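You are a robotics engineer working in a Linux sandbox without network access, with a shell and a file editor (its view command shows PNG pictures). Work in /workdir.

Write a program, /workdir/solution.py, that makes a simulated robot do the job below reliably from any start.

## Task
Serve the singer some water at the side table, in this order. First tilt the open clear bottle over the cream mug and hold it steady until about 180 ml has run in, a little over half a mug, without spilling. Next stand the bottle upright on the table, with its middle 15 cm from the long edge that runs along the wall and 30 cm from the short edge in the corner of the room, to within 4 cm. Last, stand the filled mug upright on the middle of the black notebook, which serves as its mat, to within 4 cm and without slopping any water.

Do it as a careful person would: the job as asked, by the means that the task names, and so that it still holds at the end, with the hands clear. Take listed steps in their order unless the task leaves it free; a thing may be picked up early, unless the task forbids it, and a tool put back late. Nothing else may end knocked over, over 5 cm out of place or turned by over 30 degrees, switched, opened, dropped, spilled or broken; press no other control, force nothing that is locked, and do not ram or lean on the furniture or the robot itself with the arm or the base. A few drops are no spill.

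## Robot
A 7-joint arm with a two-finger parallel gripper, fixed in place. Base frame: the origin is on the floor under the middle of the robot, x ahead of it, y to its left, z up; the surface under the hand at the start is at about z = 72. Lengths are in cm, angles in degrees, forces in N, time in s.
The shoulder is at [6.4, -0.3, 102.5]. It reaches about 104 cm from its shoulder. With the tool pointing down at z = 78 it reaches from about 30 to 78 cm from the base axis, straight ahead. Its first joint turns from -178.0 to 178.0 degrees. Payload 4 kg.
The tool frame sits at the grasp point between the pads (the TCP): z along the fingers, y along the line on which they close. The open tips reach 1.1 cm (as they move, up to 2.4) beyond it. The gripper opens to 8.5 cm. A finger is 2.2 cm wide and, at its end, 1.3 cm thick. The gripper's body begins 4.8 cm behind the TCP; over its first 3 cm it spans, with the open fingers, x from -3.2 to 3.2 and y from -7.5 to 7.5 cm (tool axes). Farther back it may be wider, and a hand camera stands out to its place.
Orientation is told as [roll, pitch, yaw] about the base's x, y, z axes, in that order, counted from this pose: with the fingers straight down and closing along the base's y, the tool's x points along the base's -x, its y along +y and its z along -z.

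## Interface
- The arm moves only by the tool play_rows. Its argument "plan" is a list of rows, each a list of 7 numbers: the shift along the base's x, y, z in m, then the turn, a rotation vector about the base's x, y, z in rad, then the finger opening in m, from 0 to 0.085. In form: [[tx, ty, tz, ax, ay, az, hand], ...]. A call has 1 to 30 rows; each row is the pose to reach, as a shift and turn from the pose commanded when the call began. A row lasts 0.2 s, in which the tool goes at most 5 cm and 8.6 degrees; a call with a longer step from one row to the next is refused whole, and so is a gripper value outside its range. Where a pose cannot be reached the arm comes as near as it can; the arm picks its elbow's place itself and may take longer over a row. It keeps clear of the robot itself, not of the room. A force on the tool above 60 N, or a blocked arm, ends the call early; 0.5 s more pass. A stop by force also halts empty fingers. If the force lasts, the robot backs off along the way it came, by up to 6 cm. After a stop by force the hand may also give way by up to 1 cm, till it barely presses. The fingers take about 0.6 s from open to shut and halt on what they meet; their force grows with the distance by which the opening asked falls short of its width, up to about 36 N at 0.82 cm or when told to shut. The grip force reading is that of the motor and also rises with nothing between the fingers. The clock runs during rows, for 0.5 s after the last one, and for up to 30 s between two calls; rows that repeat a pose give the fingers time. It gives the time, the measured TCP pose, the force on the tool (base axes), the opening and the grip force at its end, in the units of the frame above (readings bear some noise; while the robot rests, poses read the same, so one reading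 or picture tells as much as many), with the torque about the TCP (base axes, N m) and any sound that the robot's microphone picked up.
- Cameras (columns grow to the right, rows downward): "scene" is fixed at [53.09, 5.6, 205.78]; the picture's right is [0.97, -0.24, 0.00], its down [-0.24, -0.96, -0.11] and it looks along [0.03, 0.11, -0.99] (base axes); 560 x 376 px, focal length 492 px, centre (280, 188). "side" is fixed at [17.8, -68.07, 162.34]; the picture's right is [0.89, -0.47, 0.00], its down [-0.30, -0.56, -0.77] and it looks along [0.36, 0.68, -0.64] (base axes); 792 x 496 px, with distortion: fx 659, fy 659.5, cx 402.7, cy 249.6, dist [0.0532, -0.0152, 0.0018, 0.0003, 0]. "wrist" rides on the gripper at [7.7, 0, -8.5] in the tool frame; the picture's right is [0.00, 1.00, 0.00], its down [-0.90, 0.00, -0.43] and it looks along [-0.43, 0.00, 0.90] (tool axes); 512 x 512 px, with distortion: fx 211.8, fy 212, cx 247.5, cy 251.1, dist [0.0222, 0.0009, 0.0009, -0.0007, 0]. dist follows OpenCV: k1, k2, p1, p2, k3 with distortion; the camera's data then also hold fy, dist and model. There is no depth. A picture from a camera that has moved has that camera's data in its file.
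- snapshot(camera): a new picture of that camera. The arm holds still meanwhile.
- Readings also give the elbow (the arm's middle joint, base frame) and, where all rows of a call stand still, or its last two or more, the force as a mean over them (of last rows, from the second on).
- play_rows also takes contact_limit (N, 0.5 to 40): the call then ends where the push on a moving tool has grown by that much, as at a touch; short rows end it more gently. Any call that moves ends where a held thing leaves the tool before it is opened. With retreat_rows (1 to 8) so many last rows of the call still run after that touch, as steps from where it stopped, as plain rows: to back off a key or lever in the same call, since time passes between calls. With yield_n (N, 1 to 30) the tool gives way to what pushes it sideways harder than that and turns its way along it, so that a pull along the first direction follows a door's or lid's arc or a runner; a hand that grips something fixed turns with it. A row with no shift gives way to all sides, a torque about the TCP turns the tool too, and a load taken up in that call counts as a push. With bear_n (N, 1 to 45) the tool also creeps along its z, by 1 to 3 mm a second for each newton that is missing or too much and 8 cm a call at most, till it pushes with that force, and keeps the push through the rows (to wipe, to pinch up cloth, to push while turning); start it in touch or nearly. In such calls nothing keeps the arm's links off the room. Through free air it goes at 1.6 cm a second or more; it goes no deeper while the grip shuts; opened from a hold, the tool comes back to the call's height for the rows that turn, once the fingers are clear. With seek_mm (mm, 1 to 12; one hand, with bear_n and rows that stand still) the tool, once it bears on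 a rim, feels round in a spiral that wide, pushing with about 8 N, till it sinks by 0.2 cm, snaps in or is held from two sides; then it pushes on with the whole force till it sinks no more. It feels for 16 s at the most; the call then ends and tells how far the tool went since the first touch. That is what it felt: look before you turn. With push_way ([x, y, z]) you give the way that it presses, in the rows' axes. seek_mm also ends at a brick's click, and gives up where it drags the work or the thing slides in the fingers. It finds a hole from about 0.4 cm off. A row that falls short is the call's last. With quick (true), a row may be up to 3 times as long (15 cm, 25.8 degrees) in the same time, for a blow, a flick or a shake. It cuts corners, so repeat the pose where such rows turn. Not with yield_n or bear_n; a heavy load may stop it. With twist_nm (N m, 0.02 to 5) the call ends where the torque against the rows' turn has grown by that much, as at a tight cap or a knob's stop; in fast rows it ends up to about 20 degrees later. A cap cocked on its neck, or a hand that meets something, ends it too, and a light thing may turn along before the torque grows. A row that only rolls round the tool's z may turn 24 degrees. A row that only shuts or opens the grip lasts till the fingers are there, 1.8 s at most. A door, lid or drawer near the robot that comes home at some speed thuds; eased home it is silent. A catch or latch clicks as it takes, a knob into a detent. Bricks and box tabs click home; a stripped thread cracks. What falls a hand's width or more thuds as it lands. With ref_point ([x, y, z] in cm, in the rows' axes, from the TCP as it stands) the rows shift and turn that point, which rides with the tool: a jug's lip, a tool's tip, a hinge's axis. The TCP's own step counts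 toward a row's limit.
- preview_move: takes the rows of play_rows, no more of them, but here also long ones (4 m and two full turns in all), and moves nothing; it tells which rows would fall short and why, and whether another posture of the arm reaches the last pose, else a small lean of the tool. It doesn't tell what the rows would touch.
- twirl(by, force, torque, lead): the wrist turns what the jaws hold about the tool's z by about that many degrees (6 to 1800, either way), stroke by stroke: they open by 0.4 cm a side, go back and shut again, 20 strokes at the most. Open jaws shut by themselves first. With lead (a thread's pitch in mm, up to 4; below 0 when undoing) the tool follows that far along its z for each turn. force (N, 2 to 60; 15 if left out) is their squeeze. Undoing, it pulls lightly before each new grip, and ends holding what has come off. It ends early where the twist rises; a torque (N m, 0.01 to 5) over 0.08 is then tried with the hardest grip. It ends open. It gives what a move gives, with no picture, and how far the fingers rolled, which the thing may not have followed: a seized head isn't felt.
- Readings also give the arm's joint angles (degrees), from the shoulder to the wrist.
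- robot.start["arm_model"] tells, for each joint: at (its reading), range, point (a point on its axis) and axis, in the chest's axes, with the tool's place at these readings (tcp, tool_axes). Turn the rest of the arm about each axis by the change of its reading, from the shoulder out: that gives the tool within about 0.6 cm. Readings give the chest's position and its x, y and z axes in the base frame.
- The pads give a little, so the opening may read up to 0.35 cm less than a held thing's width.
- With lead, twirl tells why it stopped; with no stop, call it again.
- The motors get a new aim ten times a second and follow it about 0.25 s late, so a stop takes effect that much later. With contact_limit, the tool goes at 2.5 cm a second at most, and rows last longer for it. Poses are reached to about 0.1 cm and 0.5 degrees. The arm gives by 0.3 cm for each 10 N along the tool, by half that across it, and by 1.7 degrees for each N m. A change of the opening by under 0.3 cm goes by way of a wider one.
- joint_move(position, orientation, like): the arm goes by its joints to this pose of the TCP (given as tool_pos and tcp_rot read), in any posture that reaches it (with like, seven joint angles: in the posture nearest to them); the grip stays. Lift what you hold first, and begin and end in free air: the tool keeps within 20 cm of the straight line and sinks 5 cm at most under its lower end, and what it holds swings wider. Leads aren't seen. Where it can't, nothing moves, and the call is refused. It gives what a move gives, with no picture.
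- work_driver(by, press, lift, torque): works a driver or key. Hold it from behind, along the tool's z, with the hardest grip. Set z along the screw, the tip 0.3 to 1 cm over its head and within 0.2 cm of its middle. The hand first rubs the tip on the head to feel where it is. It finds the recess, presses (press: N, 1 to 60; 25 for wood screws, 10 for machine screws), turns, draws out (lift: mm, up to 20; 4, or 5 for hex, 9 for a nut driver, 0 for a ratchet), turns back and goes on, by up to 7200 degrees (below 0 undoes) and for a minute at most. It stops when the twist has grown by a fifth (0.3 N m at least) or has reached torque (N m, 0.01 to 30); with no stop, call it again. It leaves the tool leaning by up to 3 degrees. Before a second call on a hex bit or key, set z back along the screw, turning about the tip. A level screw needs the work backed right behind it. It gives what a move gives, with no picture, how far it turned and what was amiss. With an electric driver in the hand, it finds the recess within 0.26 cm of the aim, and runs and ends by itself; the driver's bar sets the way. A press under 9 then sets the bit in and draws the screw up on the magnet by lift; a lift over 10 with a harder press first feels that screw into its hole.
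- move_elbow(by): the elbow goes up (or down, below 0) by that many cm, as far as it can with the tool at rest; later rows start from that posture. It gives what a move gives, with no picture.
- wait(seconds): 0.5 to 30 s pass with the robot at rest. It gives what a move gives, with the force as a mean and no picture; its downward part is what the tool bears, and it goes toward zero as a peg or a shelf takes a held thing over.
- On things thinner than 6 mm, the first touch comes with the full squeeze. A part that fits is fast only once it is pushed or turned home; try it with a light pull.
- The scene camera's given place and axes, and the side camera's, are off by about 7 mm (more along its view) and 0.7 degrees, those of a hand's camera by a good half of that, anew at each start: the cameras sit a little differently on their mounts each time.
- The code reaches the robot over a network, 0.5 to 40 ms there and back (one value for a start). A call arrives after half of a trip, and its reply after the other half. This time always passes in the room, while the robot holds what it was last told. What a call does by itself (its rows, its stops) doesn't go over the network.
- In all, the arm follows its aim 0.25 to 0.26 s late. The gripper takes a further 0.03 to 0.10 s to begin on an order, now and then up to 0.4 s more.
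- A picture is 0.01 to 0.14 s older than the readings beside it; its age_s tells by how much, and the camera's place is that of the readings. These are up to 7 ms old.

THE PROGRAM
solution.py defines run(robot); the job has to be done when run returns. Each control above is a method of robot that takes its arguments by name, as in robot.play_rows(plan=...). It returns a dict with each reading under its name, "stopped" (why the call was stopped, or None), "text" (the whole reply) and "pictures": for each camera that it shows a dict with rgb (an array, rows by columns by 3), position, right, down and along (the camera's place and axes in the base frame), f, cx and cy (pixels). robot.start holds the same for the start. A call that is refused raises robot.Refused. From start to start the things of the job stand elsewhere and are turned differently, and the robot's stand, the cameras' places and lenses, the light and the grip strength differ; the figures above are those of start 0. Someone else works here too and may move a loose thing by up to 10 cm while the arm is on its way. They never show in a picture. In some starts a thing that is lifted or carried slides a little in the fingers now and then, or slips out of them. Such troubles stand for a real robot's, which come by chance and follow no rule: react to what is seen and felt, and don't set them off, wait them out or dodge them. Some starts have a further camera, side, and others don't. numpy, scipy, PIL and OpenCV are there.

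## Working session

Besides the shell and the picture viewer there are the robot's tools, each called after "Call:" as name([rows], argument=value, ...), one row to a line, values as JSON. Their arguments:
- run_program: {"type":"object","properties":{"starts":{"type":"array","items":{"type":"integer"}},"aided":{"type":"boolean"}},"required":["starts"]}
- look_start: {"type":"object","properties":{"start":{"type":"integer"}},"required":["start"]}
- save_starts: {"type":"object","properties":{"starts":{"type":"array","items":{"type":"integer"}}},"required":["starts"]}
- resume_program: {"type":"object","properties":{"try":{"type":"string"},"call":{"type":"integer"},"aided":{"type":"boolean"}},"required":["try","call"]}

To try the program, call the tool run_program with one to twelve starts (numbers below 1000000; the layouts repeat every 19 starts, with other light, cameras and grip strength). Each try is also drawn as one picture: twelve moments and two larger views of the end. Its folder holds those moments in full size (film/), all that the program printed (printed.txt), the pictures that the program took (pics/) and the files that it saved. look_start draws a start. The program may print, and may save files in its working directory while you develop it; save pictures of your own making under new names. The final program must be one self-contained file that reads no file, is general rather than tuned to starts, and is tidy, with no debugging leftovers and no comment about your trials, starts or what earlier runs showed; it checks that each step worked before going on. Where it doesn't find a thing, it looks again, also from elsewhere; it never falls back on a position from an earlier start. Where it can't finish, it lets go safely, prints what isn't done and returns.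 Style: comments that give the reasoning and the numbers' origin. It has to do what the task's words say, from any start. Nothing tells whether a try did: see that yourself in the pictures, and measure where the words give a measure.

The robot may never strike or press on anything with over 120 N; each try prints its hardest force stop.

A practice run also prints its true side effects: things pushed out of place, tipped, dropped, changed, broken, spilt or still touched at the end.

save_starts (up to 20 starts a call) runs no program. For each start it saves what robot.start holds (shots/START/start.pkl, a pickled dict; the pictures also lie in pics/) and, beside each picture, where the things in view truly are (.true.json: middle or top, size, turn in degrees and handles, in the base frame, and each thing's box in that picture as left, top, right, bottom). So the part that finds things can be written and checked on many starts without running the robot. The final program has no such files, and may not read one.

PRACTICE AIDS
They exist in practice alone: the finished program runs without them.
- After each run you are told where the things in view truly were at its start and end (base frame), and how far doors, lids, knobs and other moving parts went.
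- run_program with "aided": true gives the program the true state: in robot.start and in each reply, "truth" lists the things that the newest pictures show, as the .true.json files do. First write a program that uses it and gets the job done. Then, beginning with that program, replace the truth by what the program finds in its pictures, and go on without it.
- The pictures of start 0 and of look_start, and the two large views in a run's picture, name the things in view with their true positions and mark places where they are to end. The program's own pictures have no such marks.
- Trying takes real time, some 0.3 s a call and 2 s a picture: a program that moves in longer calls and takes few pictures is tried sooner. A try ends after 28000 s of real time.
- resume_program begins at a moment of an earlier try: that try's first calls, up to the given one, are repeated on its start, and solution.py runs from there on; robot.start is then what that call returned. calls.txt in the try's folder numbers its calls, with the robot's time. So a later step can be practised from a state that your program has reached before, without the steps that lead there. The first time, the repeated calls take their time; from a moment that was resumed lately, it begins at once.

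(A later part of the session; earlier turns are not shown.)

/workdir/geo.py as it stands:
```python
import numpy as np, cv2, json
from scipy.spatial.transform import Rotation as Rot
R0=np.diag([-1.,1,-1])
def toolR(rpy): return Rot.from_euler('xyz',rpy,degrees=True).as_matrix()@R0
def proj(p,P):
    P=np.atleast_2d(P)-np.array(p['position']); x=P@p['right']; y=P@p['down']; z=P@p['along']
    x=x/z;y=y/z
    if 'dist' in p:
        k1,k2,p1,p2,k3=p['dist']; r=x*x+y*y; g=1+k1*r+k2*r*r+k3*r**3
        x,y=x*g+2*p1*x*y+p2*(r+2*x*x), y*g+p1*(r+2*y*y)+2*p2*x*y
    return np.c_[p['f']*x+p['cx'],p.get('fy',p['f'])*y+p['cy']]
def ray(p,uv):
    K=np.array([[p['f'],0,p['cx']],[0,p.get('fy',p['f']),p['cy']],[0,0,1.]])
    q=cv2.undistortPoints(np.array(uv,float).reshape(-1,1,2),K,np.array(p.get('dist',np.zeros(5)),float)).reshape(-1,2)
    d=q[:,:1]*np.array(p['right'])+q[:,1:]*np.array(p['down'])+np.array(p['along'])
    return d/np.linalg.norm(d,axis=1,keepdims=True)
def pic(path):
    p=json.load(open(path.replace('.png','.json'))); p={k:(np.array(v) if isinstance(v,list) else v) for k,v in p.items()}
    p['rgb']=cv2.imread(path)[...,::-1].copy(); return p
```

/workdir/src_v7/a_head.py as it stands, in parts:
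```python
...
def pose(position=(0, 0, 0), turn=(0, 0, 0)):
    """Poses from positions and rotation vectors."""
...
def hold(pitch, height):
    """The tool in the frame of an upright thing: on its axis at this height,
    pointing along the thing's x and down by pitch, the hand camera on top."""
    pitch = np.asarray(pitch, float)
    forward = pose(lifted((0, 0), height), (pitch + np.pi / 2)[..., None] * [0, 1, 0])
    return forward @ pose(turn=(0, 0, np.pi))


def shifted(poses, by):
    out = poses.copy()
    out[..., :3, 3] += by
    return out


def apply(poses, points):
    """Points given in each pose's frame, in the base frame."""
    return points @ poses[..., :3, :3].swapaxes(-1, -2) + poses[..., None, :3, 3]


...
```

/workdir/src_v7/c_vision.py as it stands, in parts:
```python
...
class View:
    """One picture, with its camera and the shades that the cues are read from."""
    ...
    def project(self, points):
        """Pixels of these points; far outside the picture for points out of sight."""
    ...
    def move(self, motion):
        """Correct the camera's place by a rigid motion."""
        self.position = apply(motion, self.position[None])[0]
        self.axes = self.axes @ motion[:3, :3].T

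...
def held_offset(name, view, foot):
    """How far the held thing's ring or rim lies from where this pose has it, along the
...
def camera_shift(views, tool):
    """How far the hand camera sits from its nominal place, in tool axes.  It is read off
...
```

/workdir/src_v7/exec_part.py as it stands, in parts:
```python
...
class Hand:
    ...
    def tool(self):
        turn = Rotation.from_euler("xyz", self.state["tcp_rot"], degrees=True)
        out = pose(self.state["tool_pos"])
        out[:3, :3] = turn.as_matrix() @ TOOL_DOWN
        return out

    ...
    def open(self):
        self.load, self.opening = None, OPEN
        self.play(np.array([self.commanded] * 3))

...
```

```bash
cd /workdir; cat ends.py; python3 ends.py <<'E'
77 51.0 -27.5 90 63.2 -0.4 53.3 -63.9 -36 52.1 -62.8
78 59.0 20.2 135 46.2 48.9 71.1 -5.1 30 69.7 -5.9
79 62.6 23.7 135 51.6 51.9 81.3 5.7 -149 83.2 6.5
80 37.8 41.4 135 27.0 69.3 82.5 12.3 -22 80.8 13.3
81 51.0 -27.5 90 63.2 -0.3 48.3 -58.8 -88 48.8 -57.4
82 62.6 23.7 135 51.8 51.3 62.5 9.3 -119 63.5 10.6
83 66.1 20.2 135 54.8 49.1 69.9 -2.6 -114 71.2 -1.1
84 62.6 16.6 135 51.7 43.8 75.6 -8.6 4 74.3 -8.3
85 62.6 16.6 135 51.5 44.4 66.0 -7.6 168 67.6 -8.1
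86 51.0 -22.5 90 62.3 5.8 41.0 -38.5 -87 41.5 -37.2
87 51.0 -32.5 90 63.7 -4.4 36.9 -51.1 -49 36.2 -50.0
88 51.0 -22.5 90 63.3 4.8 54.3 -64.3 -32 53.1 -63.8
E
ls runs/016_start81 ; head -5 runs/016_start81/calls.txt | cut -c1-250
```

```text
# ends.py: paste-free check of true end places; reads lines "start tx ty yaw bx by mx my myaw nx ny"
import sys,numpy as np
from tl import frame
for l in sys.stdin:
    i,tx,ty,a,bx,by,mx,my,myaw,nx,ny=map(float,l.split())
    c,U,V=frame({'side table top':{'top':[tx,ty],'yaw':a}}); b=np.array([bx,by])-c; m=np.array([mx,my]); ax=m-1.9*np.array([np.cos(np.radians(myaw)),np.sin(np.radians(myaw))])
    print(int(i),'bottle uv %.1f %.1f err %.1f'%(b@U,b@V,np.hypot(b@U-30,b@V-15)),'mug box %.1f axis %.1f'%(np.linalg.norm(m-(nx,ny)),np.linalg.norm(ax-(nx,ny))))
77 bottle uv 30.3 14.5 err 0.6 mug box 1.6 axis 0.3
78 bottle uv 28.1 15.5 err 2.0 mug box 1.6 axis 0.3
79 bottle uv 29.7 14.5 err 0.6 mug box 2.1 axis 0.3
80 bottle uv 30.0 14.6 err 0.4 mug box 2.0 axis 0.3
81 bottle uv 30.2 14.5 err 0.5 mug box 1.5 axis 0.8
82 bottle uv 30.2 14.8 err 0.3 mug box 1.6 axis 0.4
83 bottle uv 29.0 14.3 err 1.3 mug box 2.0 axis 0.6
84 bottle uv 30.5 15.2 err 0.5 mug box 1.3 axis 0.7
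85 bottle uv 29.9 14.9 err 0.2 mug box 1.7 axis 0.3
86 bottle uv 29.1 15.4 err 1.0 mug box 1.4 axis 0.8
87 bottle uv 29.3 14.0 err 1.2 mug box 1.3 axis 0.6
88 bottle uv 30.1 14.4 err 0.6 mug box 1.3 axis 0.7
calls.txt
film
film.png
pics
printed.txt
solution.py
1 5.3 s joint_move
2 7.9 s joint_move
3 10.6 s joint_move
4 10.6 s snapshot
5 13.5 s joint_move
```

View /workdir/runs/016_start86/film.png

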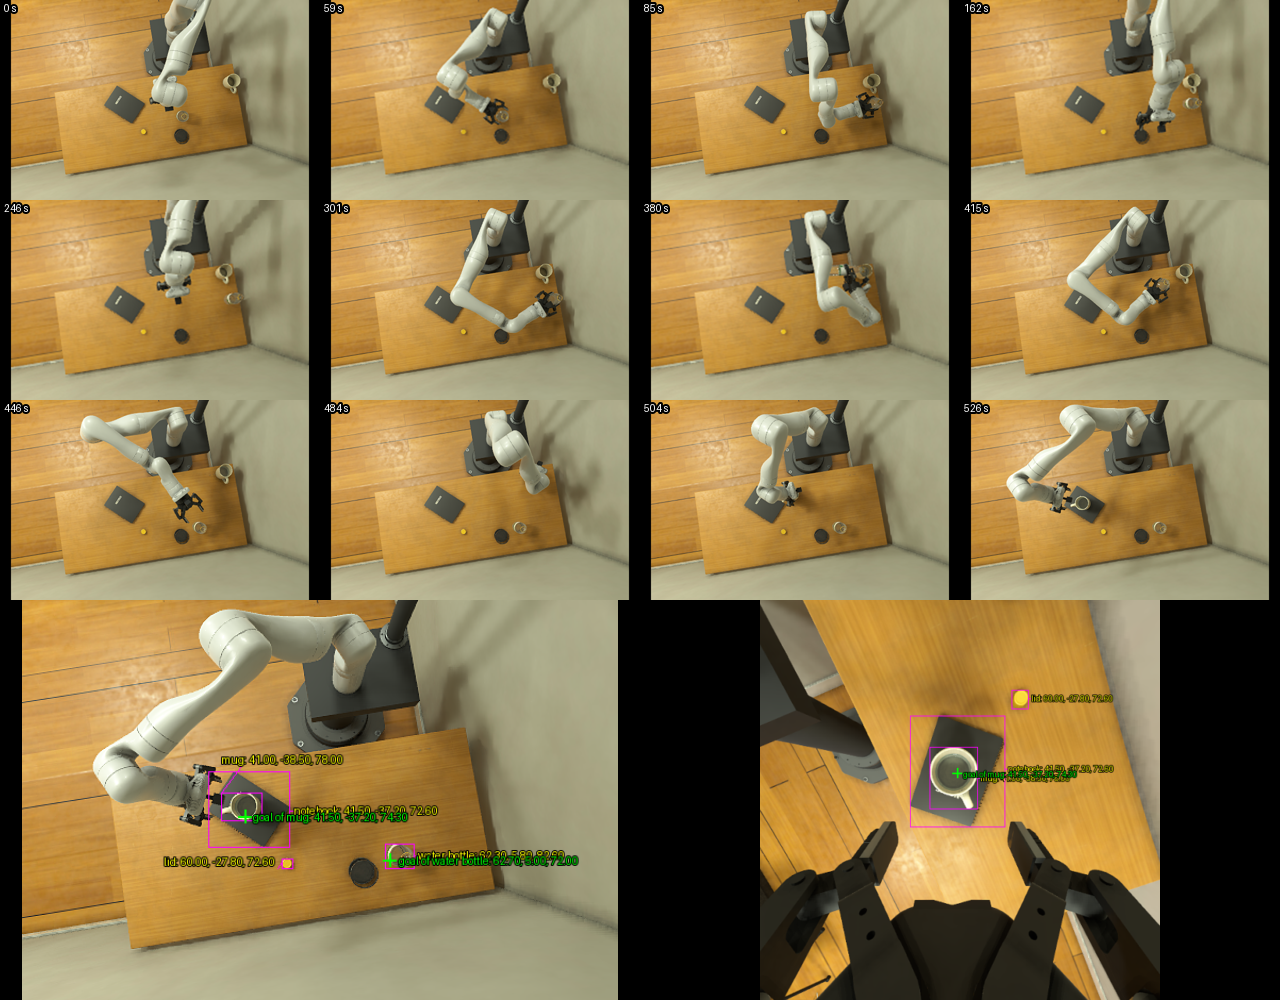

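```bash
cd /workdir && for s in 81 86; do echo == $s; awk '{printf "%s:%s:%s ", $1,$2,substr($4,1,4)}' runs/016_start$s/calls.txt | cut -c1-2600; echo; ls runs/016_start$s/pics | grep png | tr '\n' ' ' | cut -c1-1800; echo; done; cat mont.py
```

```text
== 81
1:5.3:join 2:7.9:join 3:10.6:join 4:10.6:snap 5:13.5:join 6:16.3:join 7:16.3:snap 8:27.1:snap 9:27.8:snap 10:39.3:join 11:42.3:join 12:45.4:join 13:45.4:snap 14:45.4:snap 15:45.5:snap 16:51.9:play 17:51.9:snap 18:56.4:play 19:56.4:snap 20:58.6:play 21:60.2:play 22:60.2:snap 23:61.7:play 24:63.2:wait 25:63.3:snap 26:63.3:snap 27:63.4:snap 28:64.0:snap 29:67.9:snap 30:67.9:snap 31:68.0:snap 32:68.4:snap 33:70.8:play 34:72.4:wait 35:72.4:snap 36:73.7:play 37:75.1:play 38:76.4:play 39:78.3:play 40:80.2:play 41:80.2:snap 42:82.9:join 43:85.6:join 44:88.2:join 45:90.8:join 46:90.8:snap 47:94.3:join 48:94.3:snap 49:115.9:join 50:118.8:join 51:121.8:join 52:121.8:snap 53:121.9:snap 54:121.9:snap 55:128.2:play 56:128.3:snap 57:133.0:play 58:133.0:snap 59:135.5:play 60:136.8:play 61:136.8:snap 62:138.4:play 63:139.9:wait 64:140.0:snap 65:140.0:snap 66:140.1:snap 67:140.7:snap 68:145.8:play 69:145.8:snap 70:145.8:snap 71:145.9:snap 72:146.6:snap 73:150.9:play 74:150.9:snap 75:150.9:snap 76:151.0:snap 77:151.6:snap 78:156.0:play 79:156.0:snap 80:156.0:snap 81:156.1:snap 82:156.7:snap 83:161.1:play 84:161.1:snap 85:161.2:snap 86:161.2:snap 87:161.9:snap 88:164.7:wait 89:168.1:play 90:192.6:wait 91:192.6:snap 92:192.6:snap 93:192.7:snap 94:193.3:snap 95:195.8:play 96:198.3:wait 97:198.3:snap 98:199.7:play 99:202.2:wait 100:202.2:snap 101:203.5:play 102:206.0:wait 103:206.0:snap 104:207.4:play 105:209.9:wait 106:209.9:snap 107:211.2:play 108:213.7:wait 109:217.2:wait 110:233.8:wait 111:233.8:snap 112:238.3:play 113:243.8:wait 114:245.3:play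 115:257.8:wait 116:261.4:play 117:261.4:snap 118:261.4:snap 119:261.5:snap 120:262.2:snap 121:264.1:play 122:264.1:snap 123:264.2:snap 124:264.2:snap 125:264.9:snap 126:269.0:play 127:269.0:snap 128:269.0:snap 129:269.1:snap 130:269.8:snap 131:274.6:play 132:276.4:play 133:277.8:play 134:279.1:play 135:281.0:play 136:283.1:play 137:283.2:snap 138:283.2:snap 139:283.3:snap 140:292.1:join 141:295.1:join 142:297.8:join 143:300.7:join 144:300.7:snap 145:300.8:snap 146:300.8:snap 147:307.7:play 148:307.7:snap 149:311.9:play 150:311.9:snap 151:314.7:play 152:316.0:play 153:316.0:snap 154:317.7:play 155:319.2:wait 156:319.3:snap 157:319.3:snap 158:319.4:snap 159:320.2:snap 160:321.9:play 161:321.9:snap 162:321.9:snap 163:322.0:snap 164:323.0:snap 165:328.0:play 166:328.0:snap 167:328.0:snap 168:328.1:snap 169:329.0:snap 170:332.3:play 171:333.8:wait 172:333.8:snap 173:334.2:snap 174:334.3:snap 175:334.3:snap 176:335.0:snap 177:336.9:play 178:336.9:snap 179:336.9:snap 180:337.0:snap 181:338.0:snap 182:342.5:play 183:342.5:snap 184:342.6:sna

000_scene.png 000_side.png 000_wrist.png 006_wrist.png 010_wrist.png 011_scene.png 012_side.png 018_scene.png 019_wrist.png 020_side.png 023_wrist.png 025_wrist.png 029_wrist.png 032_scene.png 033_wrist.png 034_side.png 035_wrist.png 036_scene.png 037_wrist.png 038_side.png 039_wrist.png 042_wrist.png 050_wrist.png 057_wrist.png 059_wrist.png 064_scene.png 065_wrist.png 066_side.png 068_wrist.png 071_wrist.png 074_wrist.png 077_scene.png 078_wrist.png 079_side.png 080_wrist.png 082_scene.png 083_wrist.png 084_side.png 085_wrist.png 087_scene.png 088_wrist.png 089_side.png 090_wrist.png 092_scene.png 093_wrist.png 094_side.png 095_wrist.png 097_scene.png 098_wrist.png 099_side.png 100_wrist.png 105_scene.png 106_wrist.png 107_side.png 108_wrist.png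 111_wrist.png 114_wrist.png 118_wrist.png 121_wrist.png 128_wrist.png 135_scene.png 136_wrist.png 137_side.png 138_wrist.png 140_scene.png 141_wrist.png 142_side.png 143_wrist.png 145_scene.png 146_wrist.png 147_side.png 148_wrist.png 156_scene.png 157_wrist.png 158_side.png 164_scene.png 165_wrist.png 166_side.png 168_wrist.png 170_wrist.png 173_wrist.png 177_scene.png 178_wrist.png 179_side.png 180_wrist.png 182_scene.png 183_wrist.png 184_side.png 185_wrist.png 187_scene.png 188_wrist.png 189_side.png 190_wrist.png 193_wrist.png 194_scene.png 195_wrist.png 196_side.png 197_wrist.png 199_scene.png 200_wrist.png 201_side.png 202_wrist.png 204_scene.png 205_wrist.png 206_side.png 207_wrist.png 209_scene.png 210_wrist.png 211_side.png 212_wrist.png 214_scene.png 215_wrist.png 216_side.png 217_wrist.png 219_scene.png 220_wrist.png 221_side.png 222_wrist.png 224_scene.png 225_wrist.png 226_side.png 227_wrist.png 229_scene.png 230_wrist.png 231_side.png 232_wrist.png 238_scene.png 239_wrist.png 240_side.png 

== 86
1:5.7:join 2:8.6:join 3:11.6:join 4:11.6:snap 5:14.0:join 6:16.5:join 7:16.5:snap 8:26.7:snap 9:27.4:snap 10:36.1:join 11:39.1:join 12:42.1:join 13:45.1:join 14:45.1:snap 15:45.2:snap 16:45.2:snap 17:52.1:play 18:52.1:snap 19:56.8:play 20:56.8:snap 21:59.3:play 22:60.8:play 23:60.8:snap 24:62.4:play 25:63.9:wait 26:63.9:snap 27:64.0:snap 28:64.0:snap 29:64.7:snap 30:67.3:play 31:67.4:snap 32:67.4:snap 33:67.5:snap 34:68.1:snap 35:72.9:play 36:73.0:snap 37:73.0:snap 38:73.0:snap 39:73.7:snap 40:78.5:play 41:78.5:snap 42:78.6:snap 43:78.7:snap 44:79.6:snap 45:84.6:play 46:84.6:snap 47:84.7:snap 48:84.7:snap 49:85.7:snap 50:88.5:wait 51:91.9:play 52:116.5:wait 53:116.5:snap 54:116.5:snap 55:116.6:snap 56:117.6:snap 57:119.0:play 58:121.2:play 59:123.7:wait 60:123.7:snap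 61:125.0:play 62:127.5:wait 63:127.6:snap 64:129.0:play 65:131.5:wait 66:131.5:snap 67:133.1:play 68:133.2:snap 69:134.5:play 70:138.1:play 71:138.2:snap 72:143.0:play 73:144.9:play 74:146.3:play 75:147.6:play 76:149.5:play 77:151.8:play 78:151.9:snap 79:154.7:join 80:157.0:join 81:159.4:join 82:161.8:join 83:164.2:join 84:164.2:snap 85:166.2:join 86:168.3:join 87:168.3:snap 88:183.8:join 89:186.1:join 90:186.2:snap 91:186.2:snap 92:186.2:snap 93:192.9:play 94:192.9:snap 95:197.8:play 96:197.8:snap 97:200.3:play 98:201.8:play 99:201.8:snap 100:203.5:play 101:205.0:wait 102:205.0:snap 103:205.0:snap 104:205.1:snap 105:205.7:snap 106:208.7:play 107:208.7:snap 108:208.7:snap 109:208.8:snap 110:209.2:snap 111:211.5:play 112:213.0:wait 113:213.1:snap 114:214.5:play 115:215.8:play 116:217.1:play 117:219.1:play 118:221.2:play 119:221.2:snap 120:223.9:join 121:226.4:join 122:229.1:join 123:229.1:snap 124:231.1:join 125:233.0:join 126:233.0:snap 127:241.5:join 128:243.5:join 129:243.6:snap 130:246.0:join 131:248.4:join 132:250.8:join 133:250.8:snap 134:267.3:join 135:270.3:join 136:273.1:join 137:273.1:snap 138:273.2:snap 139:273.2:snap 140:279.8:play 141:279.8:snap 142:284.4:play 143:284.4:snap 144:286.9:play 145:288.2:play 146:288.2:snap 147:289.7:play 148:291.2:wait 149:291.3:snap 150:291.3:snap 151:291.3:snap 152:292.0:snap 153:293.6:snap 154:293.7:snap 155:293.7:snap 156:294.4:snap 157:296.2:play 158:296.2:snap 159:296.3:snap 160:296.3:snap 161:297.1:snap 162:298.7:play 163:298.7:snap 164:298.7:snap 165:298.8:snap 166:299.2:snap 167:301.2:play 168:301.2:snap 169:301.3:snap 170:301.3:snap 171:302.3:snap 172:304.8:play 173:304.9:snap 174:304.9:snap 175:304.9:snap 176:305.8:snap 177:308.9:play 178:308.9:snap 179:309.0:snap 180:309.0:snap 181:310.0:snap 182:313.8:play 183:313.8:snap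 184:313.8:snap 1

000_scene.png 000_side.png 000_wrist.png 006_wrist.png 009_wrist.png 010_scene.png 011_side.png 018_scene.png 019_wrist.png 020_side.png 023_wrist.png 025_wrist.png 029_wrist.png 032_scene.png 033_wrist.png 034_side.png 035_wrist.png 037_scene.png 038_wrist.png 039_side.png 040_wrist.png 043_scene.png 044_wrist.png 045_side.png 046_wrist.png 049_scene.png 050_wrist.png 051_side.png 052_wrist.png 055_scene.png 056_wrist.png 057_side.png 058_wrist.png 064_scene.png 065_wrist.png 066_side.png 067_wrist.png 072_wrist.png 075_wrist.png 079_wrist.png 081_wrist.png 084_wrist.png 093_wrist.png 100_wrist.png 103_wrist.png 107_scene.png 108_wrist.png 109_side.png 111_wrist.png 114_wrist.png 117_wrist.png 120_scene.png 121_wrist.png 122_side.png 123_wrist.png 125_scene.png 126_wrist.png 127_side.png 128_wrist.png 131_wrist.png 138_wrist.png 142_wrist.png 146_wrist.png 149_wrist.png 154_wrist.png 159_scene.png 160_wrist.png 161_side.png 163_wrist.png 165_wrist.png 169_wrist.png 172_scene.png 173_wrist.png 174_side.png 175_wrist.png 176_scene.png 177_wrist.png 178_side.png 179_wrist.png 181_scene.png 182_wrist.png 183_side.png 184_wrist.png 186_scene.png 187_wrist.png 188_side.png 189_wrist.png 191_scene.png 192_wrist.png 193_side.png 194_wrist.png 196_scene.png 197_wrist.png 198_side.png 199_wrist.png 201_scene.png 202_wrist.png 203_side.png 204_wrist.png 206_scene.png 207_wrist.png 208_side.png 209_wrist.png 211_scene.png 212_wrist.png 213_side.png 214_wrist.png 219_scene.png 220_wrist.png 221_side.png 222_wrist.png 225_wrist.png 228_wrist.png 231_wrist.png 234_wrist.png 241_wrist.png 248_scene.png 249_wrist.png 250_side.png 251_wrist.png 253_scene.png 254_wrist.png 255_side.png 256_wrist.png 258_scene.png 259_wrist.png 260_side.png 261_wrist.png 263_scene.png 264_wrist.png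 265_si

import sys,cv2,numpy as np,glob
# mont.py dir pattern cols width [indices]
fs=sorted(glob.glob(sys.argv[1]+'/'+sys.argv[2])); n=int(sys.argv[3]); w=int(sys.argv[4])
if len(sys.argv)>5: fs=[fs[int(k)] for k in sys.argv[5].split(',')]
ims=[]
for f in fs:
    im=cv2.imread(f); im=cv2.resize(im,(w,im.shape[0]*w//im.shape[1]),interpolation=cv2.INTER_AREA); cv2.putText(im,f.split('/')[-1][:-4],(3,14),0,.5,(0,255,0),1); ims.append(im)
h=max(i.shape[0] for i in ims); ims=[np.pad(i,((0,h-i.shape[0]),(0,0),(0,0))) for i in ims]
while len(ims)%n: ims.append(ims[0]*0)
cv2.imwrite('/workdir/pics/a.jpg',np.vstack([np.hstack(ims[k:k+n]) for k in range(0,len(ims),n)])); print(len(fs))
```

```bash
cd /workdir && python3 - <<'E'
import cv2,numpy as np
def m(rows,out):
    R=[]
    for d,fs in rows:
        ims=[]
        for f in fs:
            im=cv2.imread(f'runs/016_start{d}/pics/{f}.png'); h=340; im=cv2.resize(im,(im.shape[1]*h//im.shape[0],h),interpolation=cv2.INTER_AREA); cv2.putText(im,f'{d} {f}',(3,14),0,.5,(0,255,0),1); ims.append(im)
        R.append(np.hstack(ims))
    w=max(r.shape[1] for r in R); cv2.imwrite(out,np.vstack([np.pad(r,((0,0),(0,w-r.shape[1]),(0,0))) for r in R]))
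m([(81,['038_side','039_wrist','042_wrist','050_wrist']),(86,['127_side','128_wrist','131_wrist','138_wrist']),(86,['066_side','079_wrist','081_wrist','084_wrist'])],'pics/a.jpg')
E
cat runs/016_start81/pics/039_wrist.json | head -c 600; echo; cat runs/016_start81/pics/042_wrist.json | head -c 600
```

```text
{"position": [41.99, -24.27, 95.02], "right": [0.5024, -0.8646, 0.002], "down": [-0.5926, -0.346, -0.7274], "along": [0.6297, 0.3642, -0.6862], "f": 211.8, "cx": 247.5, "cy": 251.1, "fy": 212.0, "dist": [0.0222, 0.0009, 0.0009, -0.0007, 0], "model": "radial", "age_s": 0.023}
{"position": [43.37, -21.95, 95.03], "right": [0.5697, -0.8219, -0.0031], "down": [-0.5646, -0.3887, -0.7282], "along": [0.5973, 0.4165, -0.6855], "f": 211.8, "cx": 247.5, "cy": 251.1, "fy": 212.0, "dist": [0.0222, 0.0009, 0.0009, -0.0007, 0], "model": "radial", "age_s": 0.048}
```

View /workdir/pics/a.jpg

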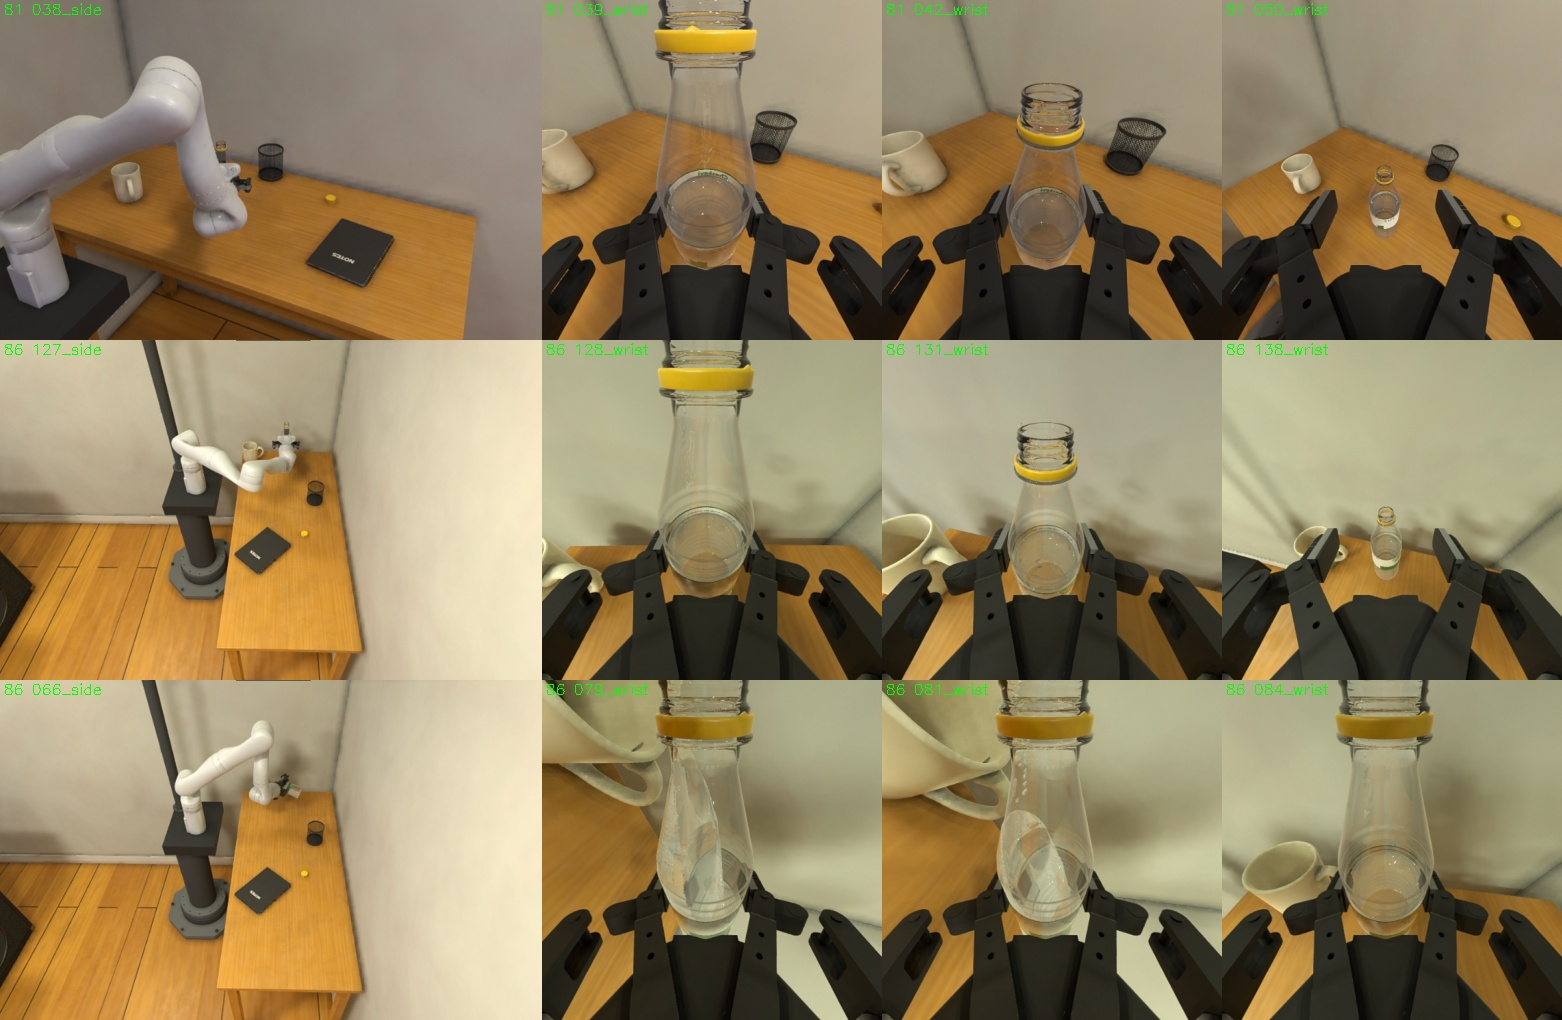

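```bash
cd /workdir && cat > tgrip.py <<'E'
# re-measure the in-hand offset in every wrist picture of a run (final builds keep no log): tgrip.py runs/X ...
import sys,glob,json,numpy as np,cv2,solution as S
from geo import pic
def toolof(p):
    A=np.array([p['right'],p['down'],p['along']]).T; B=np.array([[0,1,0],[-.9034,0,-.4288],[-.4288,0,.9034]]).T
    R=A@np.linalg.inv(B); U,_,V=np.linalg.svd(R); R=U@V; T=np.eye(4); T[:3,:3]=R; T[:3,3]=np.array(p['position'])-R@[7.7,0,-8.5]; return T
def load(f):
    p=pic(f[:-4]) if False else {**json.load(open(f[:-4]+'.json')),'rgb':cv2.imread(f)[...,::-1]}
    v=S.View('wrist',p); v.tool=toolof(p); return v
def shift_of(d):
    vs=[load(f) for f in sorted(glob.glob(d+'/pics/*_wrist.png'))[:3]]; return S.camera_shift(vs,vs[-1].tool)
if __name__=='__main__':
    np.set_printoptions(precision=2,suppress=True)
    d=sys.argv[1]; sh=shift_of(d); print(sh)
    for n in sys.argv[2:]:
        v=load(f'{d}/pics/{n}_wrist.png'); v.move(S.pose(v.tool[:3,:3]@sh)); o=[]
        for pitch in (8,18):
            g=S.hold(np.radians(pitch),10.); g=S.shifted(g,(0,0,-g[2,:3]@sh))
            off,sc=S.held_offset('bottle',v,v.tool@np.linalg.inv(g)); o.append(f'{pitch}: {off} {sc:.2f}')
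        print(n,*o)
E
export OMP_NUM_THREADS=1; python3 tgrip.py runs/016_start86 029 035 058 067 072 075 079 081 084
for s in 84 85; do echo == $s; awk '{printf "%s:%s ", $1,substr($4,1,1)}' runs/016_start$s/calls.txt | cut -c1-700; echo; ls runs/016_start$s/pics | grep wrist.png | cut -c1-3 | tr '\n' ' ' | cut -c1-200; echo; done
```

```text
[ 0.    0.06 -0.72]
029 8: [-1.6   0.   -0.15] 0.59 18: [0.1  0.   0.06] 0.71
035 8: [-1.61  0.   -0.15] 0.59 18: [0.09 0.   0.06] 0.71
058 8: [-1.18 -0.08 -0.09] 0.50 18: [ 0.36 -0.    0.06] 0.56
067 8: [-0.6  -0.23 -0.01] 0.47 18: [ 1.11 -0.23  0.04] 0.56
072 8: [-1.63 -0.09 -0.36] 0.56 18: [-0.01 -0.1  -0.12] 0.63
075 8: [-1.64 -0.09 -0.36] 0.57 18: [ 0.02 -0.09 -0.12] 0.64
079 8: [-1.65 -0.08 -0.37] 0.56 18: [-0.14 -0.06 -0.11] 0.65
081 8: [-1.45 -0.12 -0.34] 0.49 18: [-0.11 -0.05 -0.11] 0.59
084 8: [-1.67 -0.02 -0.36] 0.45 18: [-0.07 -0.01 -0.11] 0.55
== 84
1:j 2:j 3:j 4:j 5:s 6:j 7:j 8:s 9:s 10:s 11:j 12:j 13:j 14:s 15:s 16:s 17:p 18:s 19:p 20:s 21:p 22:p 23:s 24:p 25:w 26:s 27:s 28:s 29:s 30:s 31:p 32:p 33:p 34:p 35:p 36:p 37:s 38:j 39:j 40:j 41:s 42:j 43:j 44:s 45:j 46:j 47:s 48:s 49:s 50:p 51:s 52:p 53:s 54:p 55:p 56:s 57:p 58:w 59:s 60:s 61:s 62:s 63:p 64:s 65:s 66:s 67:s 68:p 69:s 70:s 71:s 72:s 73:p 74:s 75:s 76:s 77:s 78:p 79:s 80:s 81:s 82:s 83:w 84:p 85:w 86:s 87:s 88:s 89:s 90:p 91:w 92:s 93:p 94:w 95:s 96:p 97:w 98:s 99:p 100:w 101:s 102:p 103:w 104:s 105:p 106:w 107:w 108:w 109:s 110:w 111:p 112:w 113:p 114:s 115:s 116:s 117:s 118:p 119:s 120:s 121:s 122:s 123:p 124:s 125:s 126:s 127:s 128:p 129:s 130:s 131:s 132:s 133:p 134:p 135:

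000 007 011 020 024 026 030 035 037 038 046 051 055 060 064 066 070 074 076 079 081 084 086 089 091 094 096 102 104 107 111 114 117 121 127 134 136 139 141 144 146 149 151 160 166 169 171 175 179 181 

== 85
1:j 2:j 3:j 4:s 5:j 6:j 7:s 8:s 9:s 10:j 11:j 12:s 13:s 14:s 15:p 16:s 17:p 18:s 19:p 20:p 21:s 22:p 23:w 24:s 25:s 26:s 27:s 28:s 29:p 30:p 31:p 32:p 33:p 34:p 35:s 36:j 37:j 38:s 39:j 40:j 41:s 42:j 43:j 44:j 45:s 46:s 47:s 48:p 49:s 50:p 51:s 52:p 53:p 54:s 55:p 56:w 57:s 58:s 59:s 60:s 61:p 62:s 63:s 64:s 65:s 66:p 67:s 68:s 69:s 70:s 71:p 72:s 73:s 74:s 75:s 76:p 77:s 78:s 79:s 80:s 81:p 82:s 83:s 84:s 85:s 86:p 87:s 88:s 89:s 90:s 91:p 92:s 93:s 94:s 95:s 96:p 97:s 98:s 99:s 100:s 101:w 102:p 103:w 104:s 105:s 106:s 107:s 108:p 109:w 110:s 111:p 112:w 113:s 114:p 115:w 116:s 117:p 118:w 119:s 120:p 121:w 122:s 123:p 124:w 125:w 126:w 127:s 128:p 129:w 130:p 131:w 132:p 133:s 134:s 135:

000 006 009 016 020 022 026 031 033 034 042 046 050 056 060 062 066 070 072 075 077 080 082 085 087 090 092 095 097 100 102 105 107 110 112 118 120 123 126 130 133 137 143 151 153 156 158 161 163 172 
```

```bash
cd /workdir && export OMP_NUM_THREADS=1; python3 tgrip.py runs/016_start84 030 035 037 038; python3 tgrip.py runs/016_start85 026 031 033 034; python3 - <<'E'
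import cv2,numpy as np,tgrip as G
R=[]
for d,n in ((86,'035'),(86,'058'),(86,'067'),(86,'072'),(84,'030'),(84,'037'),(85,'026'),(85,'033')):
    f=f'runs/016_start{d}/pics/{n}_wrist.png'; v=G.load(f); im=cv2.imread(f)[:260,130:370]; y=v.shades['yellow'][:260,130:370]
    y=cv2.cvtColor(np.clip(128+y*300,0,255).astype(np.uint8),cv2.COLOR_GRAY2BGR); im=im.copy(); cv2.putText(im,f'{d} {n}',(3,250),0,.5,(0,255,0),1)
    R.append(np.vstack([im,y]))
cv2.imwrite('pics/a.jpg',np.hstack(R))
E
```

```text
[-0.38 -0.14  0.04]
030 8: [-1.42  0.06 -0.25] 0.65 18: [0.16 0.07 0.06] 0.74
035 8: [-1.3   0.   -3.14] 0.67 18: [-0.38  0.   -2.64] 0.63
037 8: [-1.26  0.   -3.16] 0.66 18: [-0.39  0.   -2.64] 0.64
038 8: [-1.26  0.   -3.16] 0.67 18: [-0.38  0.   -2.64] 0.63
[-0.01 -0.08 -0.21]
026 8: [-1.44 -0.03 -0.24] 0.62 18: [ 0.18 -0.03  0.04] 0.76
031 8: [-0.62  0.06 -2.9 ] 0.68 18: [ 0.36  0.05 -2.59] 0.66
033 8: [-0.63  0.04 -2.9 ] 0.67 18: [ 0.37  0.05 -2.59] 0.65
034 8: [-0.64  0.05 -2.9 ] 0.68 18: [ 0.37  0.06 -2.59] 0.65
```

View /workdir/pics/a.jpg

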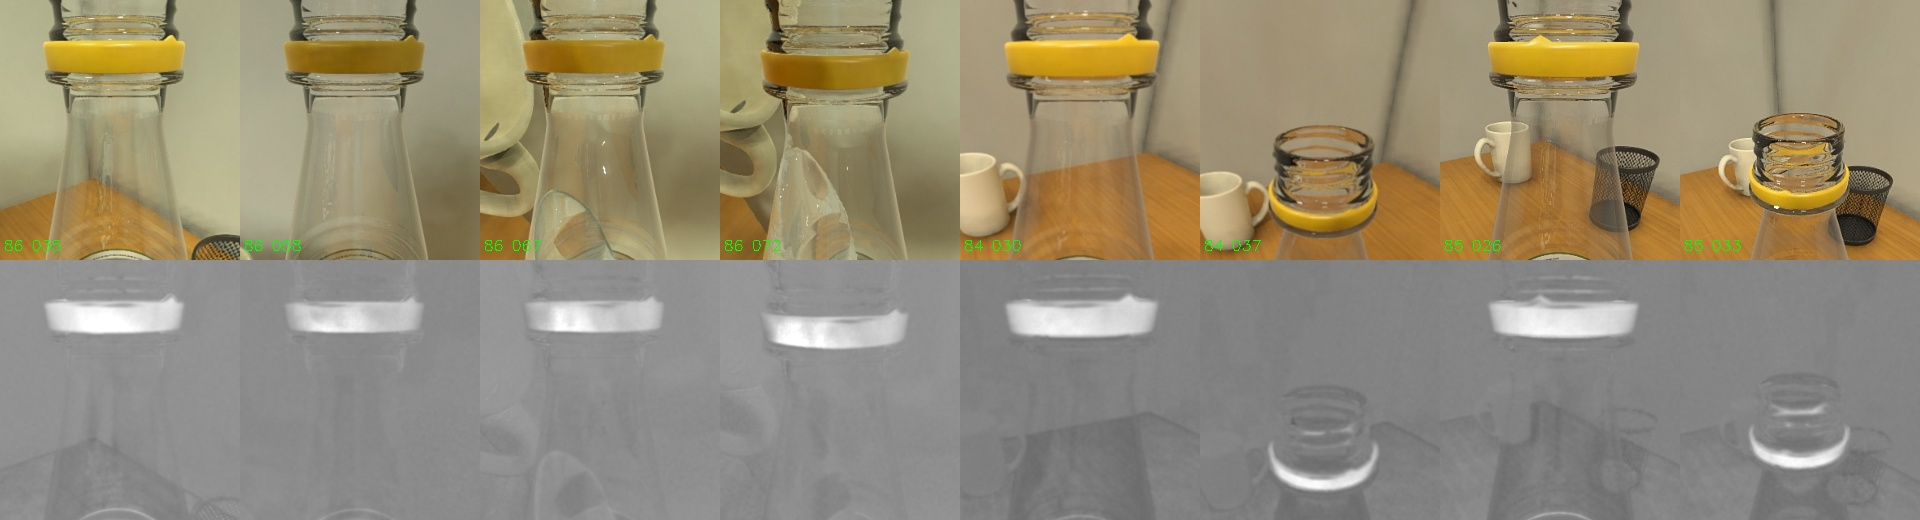

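```bash
cd /workdir; cat mkheld.py th3.py; ls -la held.pkl; ls runs | cut -c1-3 | uniq -c | tr '\n' ' '; cat src/spy.py; cat replay.py | head -50
```

```text
# cache of wrist views with a held thing + true foot pose
from ov1 import *; import pickle,glob,os
out=[]
for d in sorted(glob.glob('runs/0*_start*')):
    if not os.path.exists(d+'/log.pkl') or int(d[5:8])<8: continue
    start,snaps,log=runlog(d); arm=S.Arm(start)
    if len(snaps)<3 or not snaps[0]['truth']: continue
    W=[mk('wrist',start['pictures']['wrist'],start,arm)]+[mk('wrist',pic(s['file']),s['state'],arm) for s in snaps[:2]]
    sh=S.camera_shift(W,W[-1].tool); first=True
    for s in snaps:
        w=s['state']['grip_width']
        if w>8.3: first=True; continue
        if s['cam']!='wrist': continue
        name='mug' if w>7 else 'bottle'; t=[t for t in s['truth'] or [] if name in t['name']]
        if t: out.append(dict(file=s['file'],state={k:s['state'][k] for k in('tool_pos','tcp_rot','grip_width','joint angles')},name=name,shift=sh,truth=t[0],first=first))
        first=False
pickle.dump(out,open('held.pkl','wb')); print(len(out),sum(o['name']=='mug' for o in out))
from th2 import *
def score(v,feet,gap,W):
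    def st(sh,a,b): return v.read(sh,a)-v.read(sh,b)
    far=np.arange(-70,71,10); sides=np.r_[np.arange(75,106,6),-np.arange(75,106,6)]; rest=np.r_[np.arange(-65,66,10),120,128,136,-120,-128,-136]
    A=np.nan_to_num(np.tanh(st('light',arc(feet,3.72,9.5,far),arc(feet,3.55-gap,9.5,far))/.2)).mean(1)
    B=np.nan_to_num(np.tanh(st('light',arc(feet,3.85-gap,9.5,sides),arc(feet,3.9+gap,9.5,sides))/.5)).mean(1)
    C=np.nan_to_num(np.tanh(np.abs(st('cream',arc(feet,3.85-gap,9.5,rest),arc(feet,3.9+gap,9.5,rest)))/.4)).mean(1)
    D=np.nan_to_num(np.tanh((st('cream',arc(feet,3.85-gap,9.5,rest),arc(feet,3.9+gap,9.5,rest)))/.4)).mean(1)
    return W[0]*A+W[1]*B+W[2]*C+W[3]*D
def meas(v,foot,W):
    off=np.array([0,0,-1.8]); sec=0
    for k,(fw,up,sd,gap) in enumerate(((1.5,2.9,.25,.15),(.5,.7,.15,.1),(.2,.3,.06,.06))):
        tries=off+S.grid(np.linspace(-fw,fw,21),np.linspace(-sd,sd,5),np.linspace(-up,up,31))
        sc=score(v,foot@S.pose(tries),gap,W); off=tries[sc>sc.max()-.02].mean(0)
        if k==0: sec=sc.max()-sc[np.linalg.norm(tries-off,axis=1)>1.0].max()
    return off,sc.max(),sec
M=[o for o in H if o['name']=='mug']; V=[view(o) for o in M]
for W in [(.4,.3,.3,0),(.4,.3,0,.3),(.5,.5,0,0),(.3,.4,0,.3)]:
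    R=[]
    for o,v in zip(M,V):
        F=truefoot(o,v); p=np.arcsin(min(1,-v.tool[2,2])); nom=F.copy(); nom[2,3]=v.tool[2,3]-S.grip_height('mug',p); nom[:2,3]=v.tool[:2,3]
        off,sc,sec=meas(v,nom,W); e=off-(np.linalg.inv(nom)@F)[:3,3]
        if o['first']: e0=e
        R.append([*e,*(e-e0),sc,sec])
    R=np.array(R); print(W,'err mean',R[:,:3].mean(0),'max',np.abs(R[:,:3]).max(0),'rel max',np.abs(R[:,3:6]).max(0),'score min/med',R[:,6].min().round(2),np.median(R[:,6]).round(2),'margin min/med',R[:,7].min().round(2),np.median(R[:,7]).round(2))
-rw-r--r-- 1 agent agent 75861 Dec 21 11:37 held.pkl
      1 002       1 003       1 004      10 005       9 006       1 007       1 008       4 009      12 010       1 011       1 012       8 013      12 014      12 015      12 016 

# DEV ONLY
import pickle as _pk, sys as _sys, time as _time
_run=run
_spy=[None]; _T={}
def _fmt(x):
    if isinstance(x,Sighting): return f"{_fmt(x.place)}b{x.belief:.2f}/{x.seen:.1f}"
    if isinstance(x,Place): return f"({x.xy[0]:.1f},{x.xy[1]:.1f}"+(f",{np.degrees(x.yaw):.0f})" if x.yaw is not None else ")")
    if isinstance(x,dict): return ' '.join(f"{k}={_fmt(v)}" for k,v in x.items())
    if isinstance(x,(float,np.floating)): return f"{x:.2f}"
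    return str(x)
def DBG(*a):
    s=_spy[0]
    print(f"[{len(s.log)-1 if s else 0} t{s.clock if s else 0:.0f}]",*map(_fmt,a))
class _Spy:
    def __init__(s,r): s.r=r; s.clock=0; s.start=r.start; s.Refused=r.Refused; s.log=[('start',{},{k:v for k,v in r.start.items() if k!='pictures'})]
    def __getattr__(s,n):
        def f(**kw):
            t=_time.time(); o=getattr(s.r,n)(**kw); _T[n]=_T.get(n,0)+_time.time()-t; s.log.append((n,kw,{k:v for k,v in o.items() if k!='pictures'})); s.clock=o.get('clock',s.clock)
            if o.get('stopped'): DBG('STOP',n,o['stopped'])
            return o
        return f
def run(robot):
    np.set_printoptions(precision=2,suppress=True,linewidth=200)
    s=_spy[0]=_Spy(robot); real=_sys.stdout
    _sys.stdout=open('out.txt','w',buffering=1); t=_time.time()
    try: _run(s)
    except Exception:
        import traceback; print(traceback.format_exc())
    finally:
        _pk.dump(s.log,open('log.pkl','wb')); _sys.stdout=real
        print('\n'.join(l.rstrip() for l in open('out.txt') if l[0]!='['),f'({_time.time()-t:.0f}s real, cpu {_time.process_time():.0f})',{k:round(v) for k,v in _T.items()})
# replays a logged run through its own solution.py and records the state at every Eyes.update
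import sys,pickle,glob,importlib.util,io,contextlib,numpy as np
from geo import pic
def capture(d):
    sp=importlib.util.spec_from_file_location('old',d+'/solution.py'); M=importlib.util.module_from_spec(sp); sp.loader.exec_module(M); M.DBG=lambda *a:None
    log=pickle.load(open(d+'/log.pkl','rb')); fs=sorted(glob.glob(d+'/pics/*.png')); out=[]
    class R:
        class Refused(Exception): pass
        start=dict(log[0][2]); i=0; files=[f for f in fs if '/000_' not in f]; used=[]
        def __getattr__(s,n):
            def f(**kw):
                assert s.i+1<len(log),'end'
                if n=='snapshot':
                    while log[s.i+1][0]!=n:
                        s.i+=1; s.last=log[s.i][2]; H[0].state=s.last; H[0].commanded=H[0].tool
                elif log[s.i+1][0]!=n:
                    assert n=='play_rows' or n=='joint_move',(s.i,n); return {**s.last,'stopped':None}
                if n=='snapshot' and log[s.i+1][1]!=kw and log[s.i+2][1]==kw:
                    log[s.i+1],log[s.i+2]=log[s.i+2],log[s.i+1]; s.files[:2]=s.files[1::-1]
                s.i+=1; m,k,r=log[s.i]
                if n!='snapshot': s.last=r
                else: assert k==kw,(s.i,k,kw)
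                if n=='snapshot': fn=s.files.pop(0); s.used.append((kw['camera'],fn)); r={**r,'pictures':{kw['camera']:pic(fn)}}
                return r
            return f
    H=[]; init=M.Hand.__init__
    def hi(self,robot): init(self,robot); H.append(self)
    def tr(self,reply,goal,old=M.Hand.take_reply):
        self.state,prev=reply,self.state; g=self.tool; self.state=prev; old(self,reply,g if M.pose_error(g,goal)>1 else goal)
    M.Hand.__init__=hi; M.Hand.take_reply=tr
    r=R(); r.start['pictures']={c:pic(d+f'/pics/000_{c}.png') for c in('scene','wrist','side')}; old=M.Eyes.update
    def update(self,*needed,cameras=None):
        n=len(r.used); f=sys._getframe(1); who=f.f_code.co_name; who=who+str(f.f_locals['stage']) if who=='approach' else f.f_back.f_code.co_name if who=='look' else who
        rec=dict(run=d,call=r.i,who=who,needed=needed,state=self.hand.state,load=self.hand.load,grip=self.hand.grip,shift=self.shift,corr=dict(self.corrections),table=(self.table.corner,self.table.yaw),before={k:tuple(v) for k,v in self.things.items()})
        res=old(self,*needed,cameras=cameras); rec.update(files=r.used[n:],after={k:tuple(v) for k,v in self.things.items()}); rec['state']={k:v for k,v in rec['state'].items() if k!='pictures'}; out.append(rec); return res
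    M.Eyes.update=update
    with contextlib.redirect_stdout(io.StringIO()):
        try: M._run(r)
        except AssertionError as e: print('diverged',e,file=sys.stderr)
    pickle.dump((dict(log[0][2]),out),open(d+'/looks.pkl','wb')); print(d,len(out),r.i,len(log)-1,flush=True)
if __name__=='__main__':
    for d in sys.argv[1:]: capture(d)
```

```bash
cd /workdir && cat > mkring.py <<'E'
# cache of wrist views with the bottle held (runs 014..), grouped by hold
import glob,pickle,numpy as np,cv2,solution as S,tgrip as G
out=[]
for d in sorted(glob.glob('runs/01[3-9]_start*')):
    sh=G.shift_of(d); hold=None
    for f in sorted(glob.glob(d+'/pics/*_wrist.png')):
        im=cv2.imread(f).astype(float); v=G.load(f); v.move(S.pose(v.tool[:3,:3]@sh))
        px=v.project(S.apply(v.tool,np.array([[0,3.45,0.],[0,-3.45,0.],[0,4.7,.7],[0,-4.7,.7]]))).round().astype(int)
        val=[im[y-2:y+3,x-2:x+3].mean() for x,y in px]
        if hold is None:
            pitch=np.degrees(np.arcsin(-v.tool[2,2])); h=v.tool[2,3]-72
            if not(max(val[:2])<65 and min(abs(pitch-8),abs(pitch-18))<1 and 8.5<h<14.2): continue
            hold=dict(run=d,shift=sh,grip=S.hold(np.radians(pitch),h),files=[])
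            if S.held_offset('bottle',v,v.tool@np.linalg.inv(hold['grip']))[1]<.4: hold=None; continue
            out.append(hold)
        if max(val[:2])>75 or S.held_offset('bottle',v,v.tool@np.linalg.inv(hold['grip']))[1]<.3: hold=None; continue
        hold['files'].append(f)
out=[h for h in out if len(h['files'])>1]
pickle.dump(out,open('ring.pkl','wb')); print(len(out),sum(len(h['files']) for h in out))
E
cat > tring.py <<'E'
import sys,pickle,numpy as np,solution as S,tgrip as G
np.set_printoptions(precision=2,suppress=True,linewidth=200)
H=pickle.load(open('ring.pkl','rb'))
def views(h):
    for f in h['files']:
        v=G.load(f); v.move(S.pose(v.tool[:3,:3]@h['shift'])); v.shades={'yellow':v.shades['yellow']}; yield f,v,v.tool@np.linalg.inv(h['grip'])
def test(fns,show=10):
    R=[[] for _ in fns]; names=[]
    for h in H:
        r=[[] for _ in fns]
        for f,v,foot in views(h):
            names.append(f[5:8]+f[14:16]+'/'+f[-13:-10])
            for k,fn in enumerate(fns): o,s=fn(v,foot); r[k].append([*o,s])
        for k in range(len(fns)):
            a=np.array(r[k]); R[k]+=list(np.c_[a,a[:,:3]-a[0,:3]])
    for k,fn in enumerate(fns):
        a=np.array(R[k]); still=np.abs(a[:,6])<.45; e=a[still,4]
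        print(k,'n',still.sum(),'fwd rel sd %.3f'%e.std(),'>.3:',(abs(e)>.3).sum(),'>.5:',(abs(e)>.5).sum(),'>.8:',(abs(e)>.8).sum(),'abs mean %.2f'%a[still,0].mean(),'up %.2f'%a[still,2].mean(),'score',np.percentile(a[:,3],[0,1,50]))
        print('  ',' '.join(f'{names[i]}:{a[i,4]:.2f}' for i in np.argsort(-abs(a[:,4])*still)[:show]))
    return names,np.array(R)
if __name__=='__main__': test([lambda v,f:S.held_offset('bottle',v,f)],20)
E
export OMP_NUM_THREADS=1; time python3 mkring.py; time python3 tring.py
```

```text
5 28
0 n 28 fwd rel sd 0.069 >.3: 0 >.5: 0 >.8: 0 abs mean 0.04 up 0.12 score [0.63 0.63 0.67]
   01341/043:-0.19 01341/045:-0.16 01341/051:-0.15 01341/049:-0.13 01341/055:-0.12 01341/057:-0.12 01341/064:0.10 01571/040:-0.08 01341/066:0.07 01571/039:-0.05 01571/033:-0.05 01571/036:-0.04 01341/037:0.03 01575/030:0.02 01341/031:0.02 01575/029:0.02 01685/034:0.01 01341/039:-0.01 01684/038:-0.01 01341/033:0.00
real	2m37.461s
user	2m21.602s
sys	0m3.907s

real	0m7.054s
user	0m6.866s
sys	0m0.172s
```

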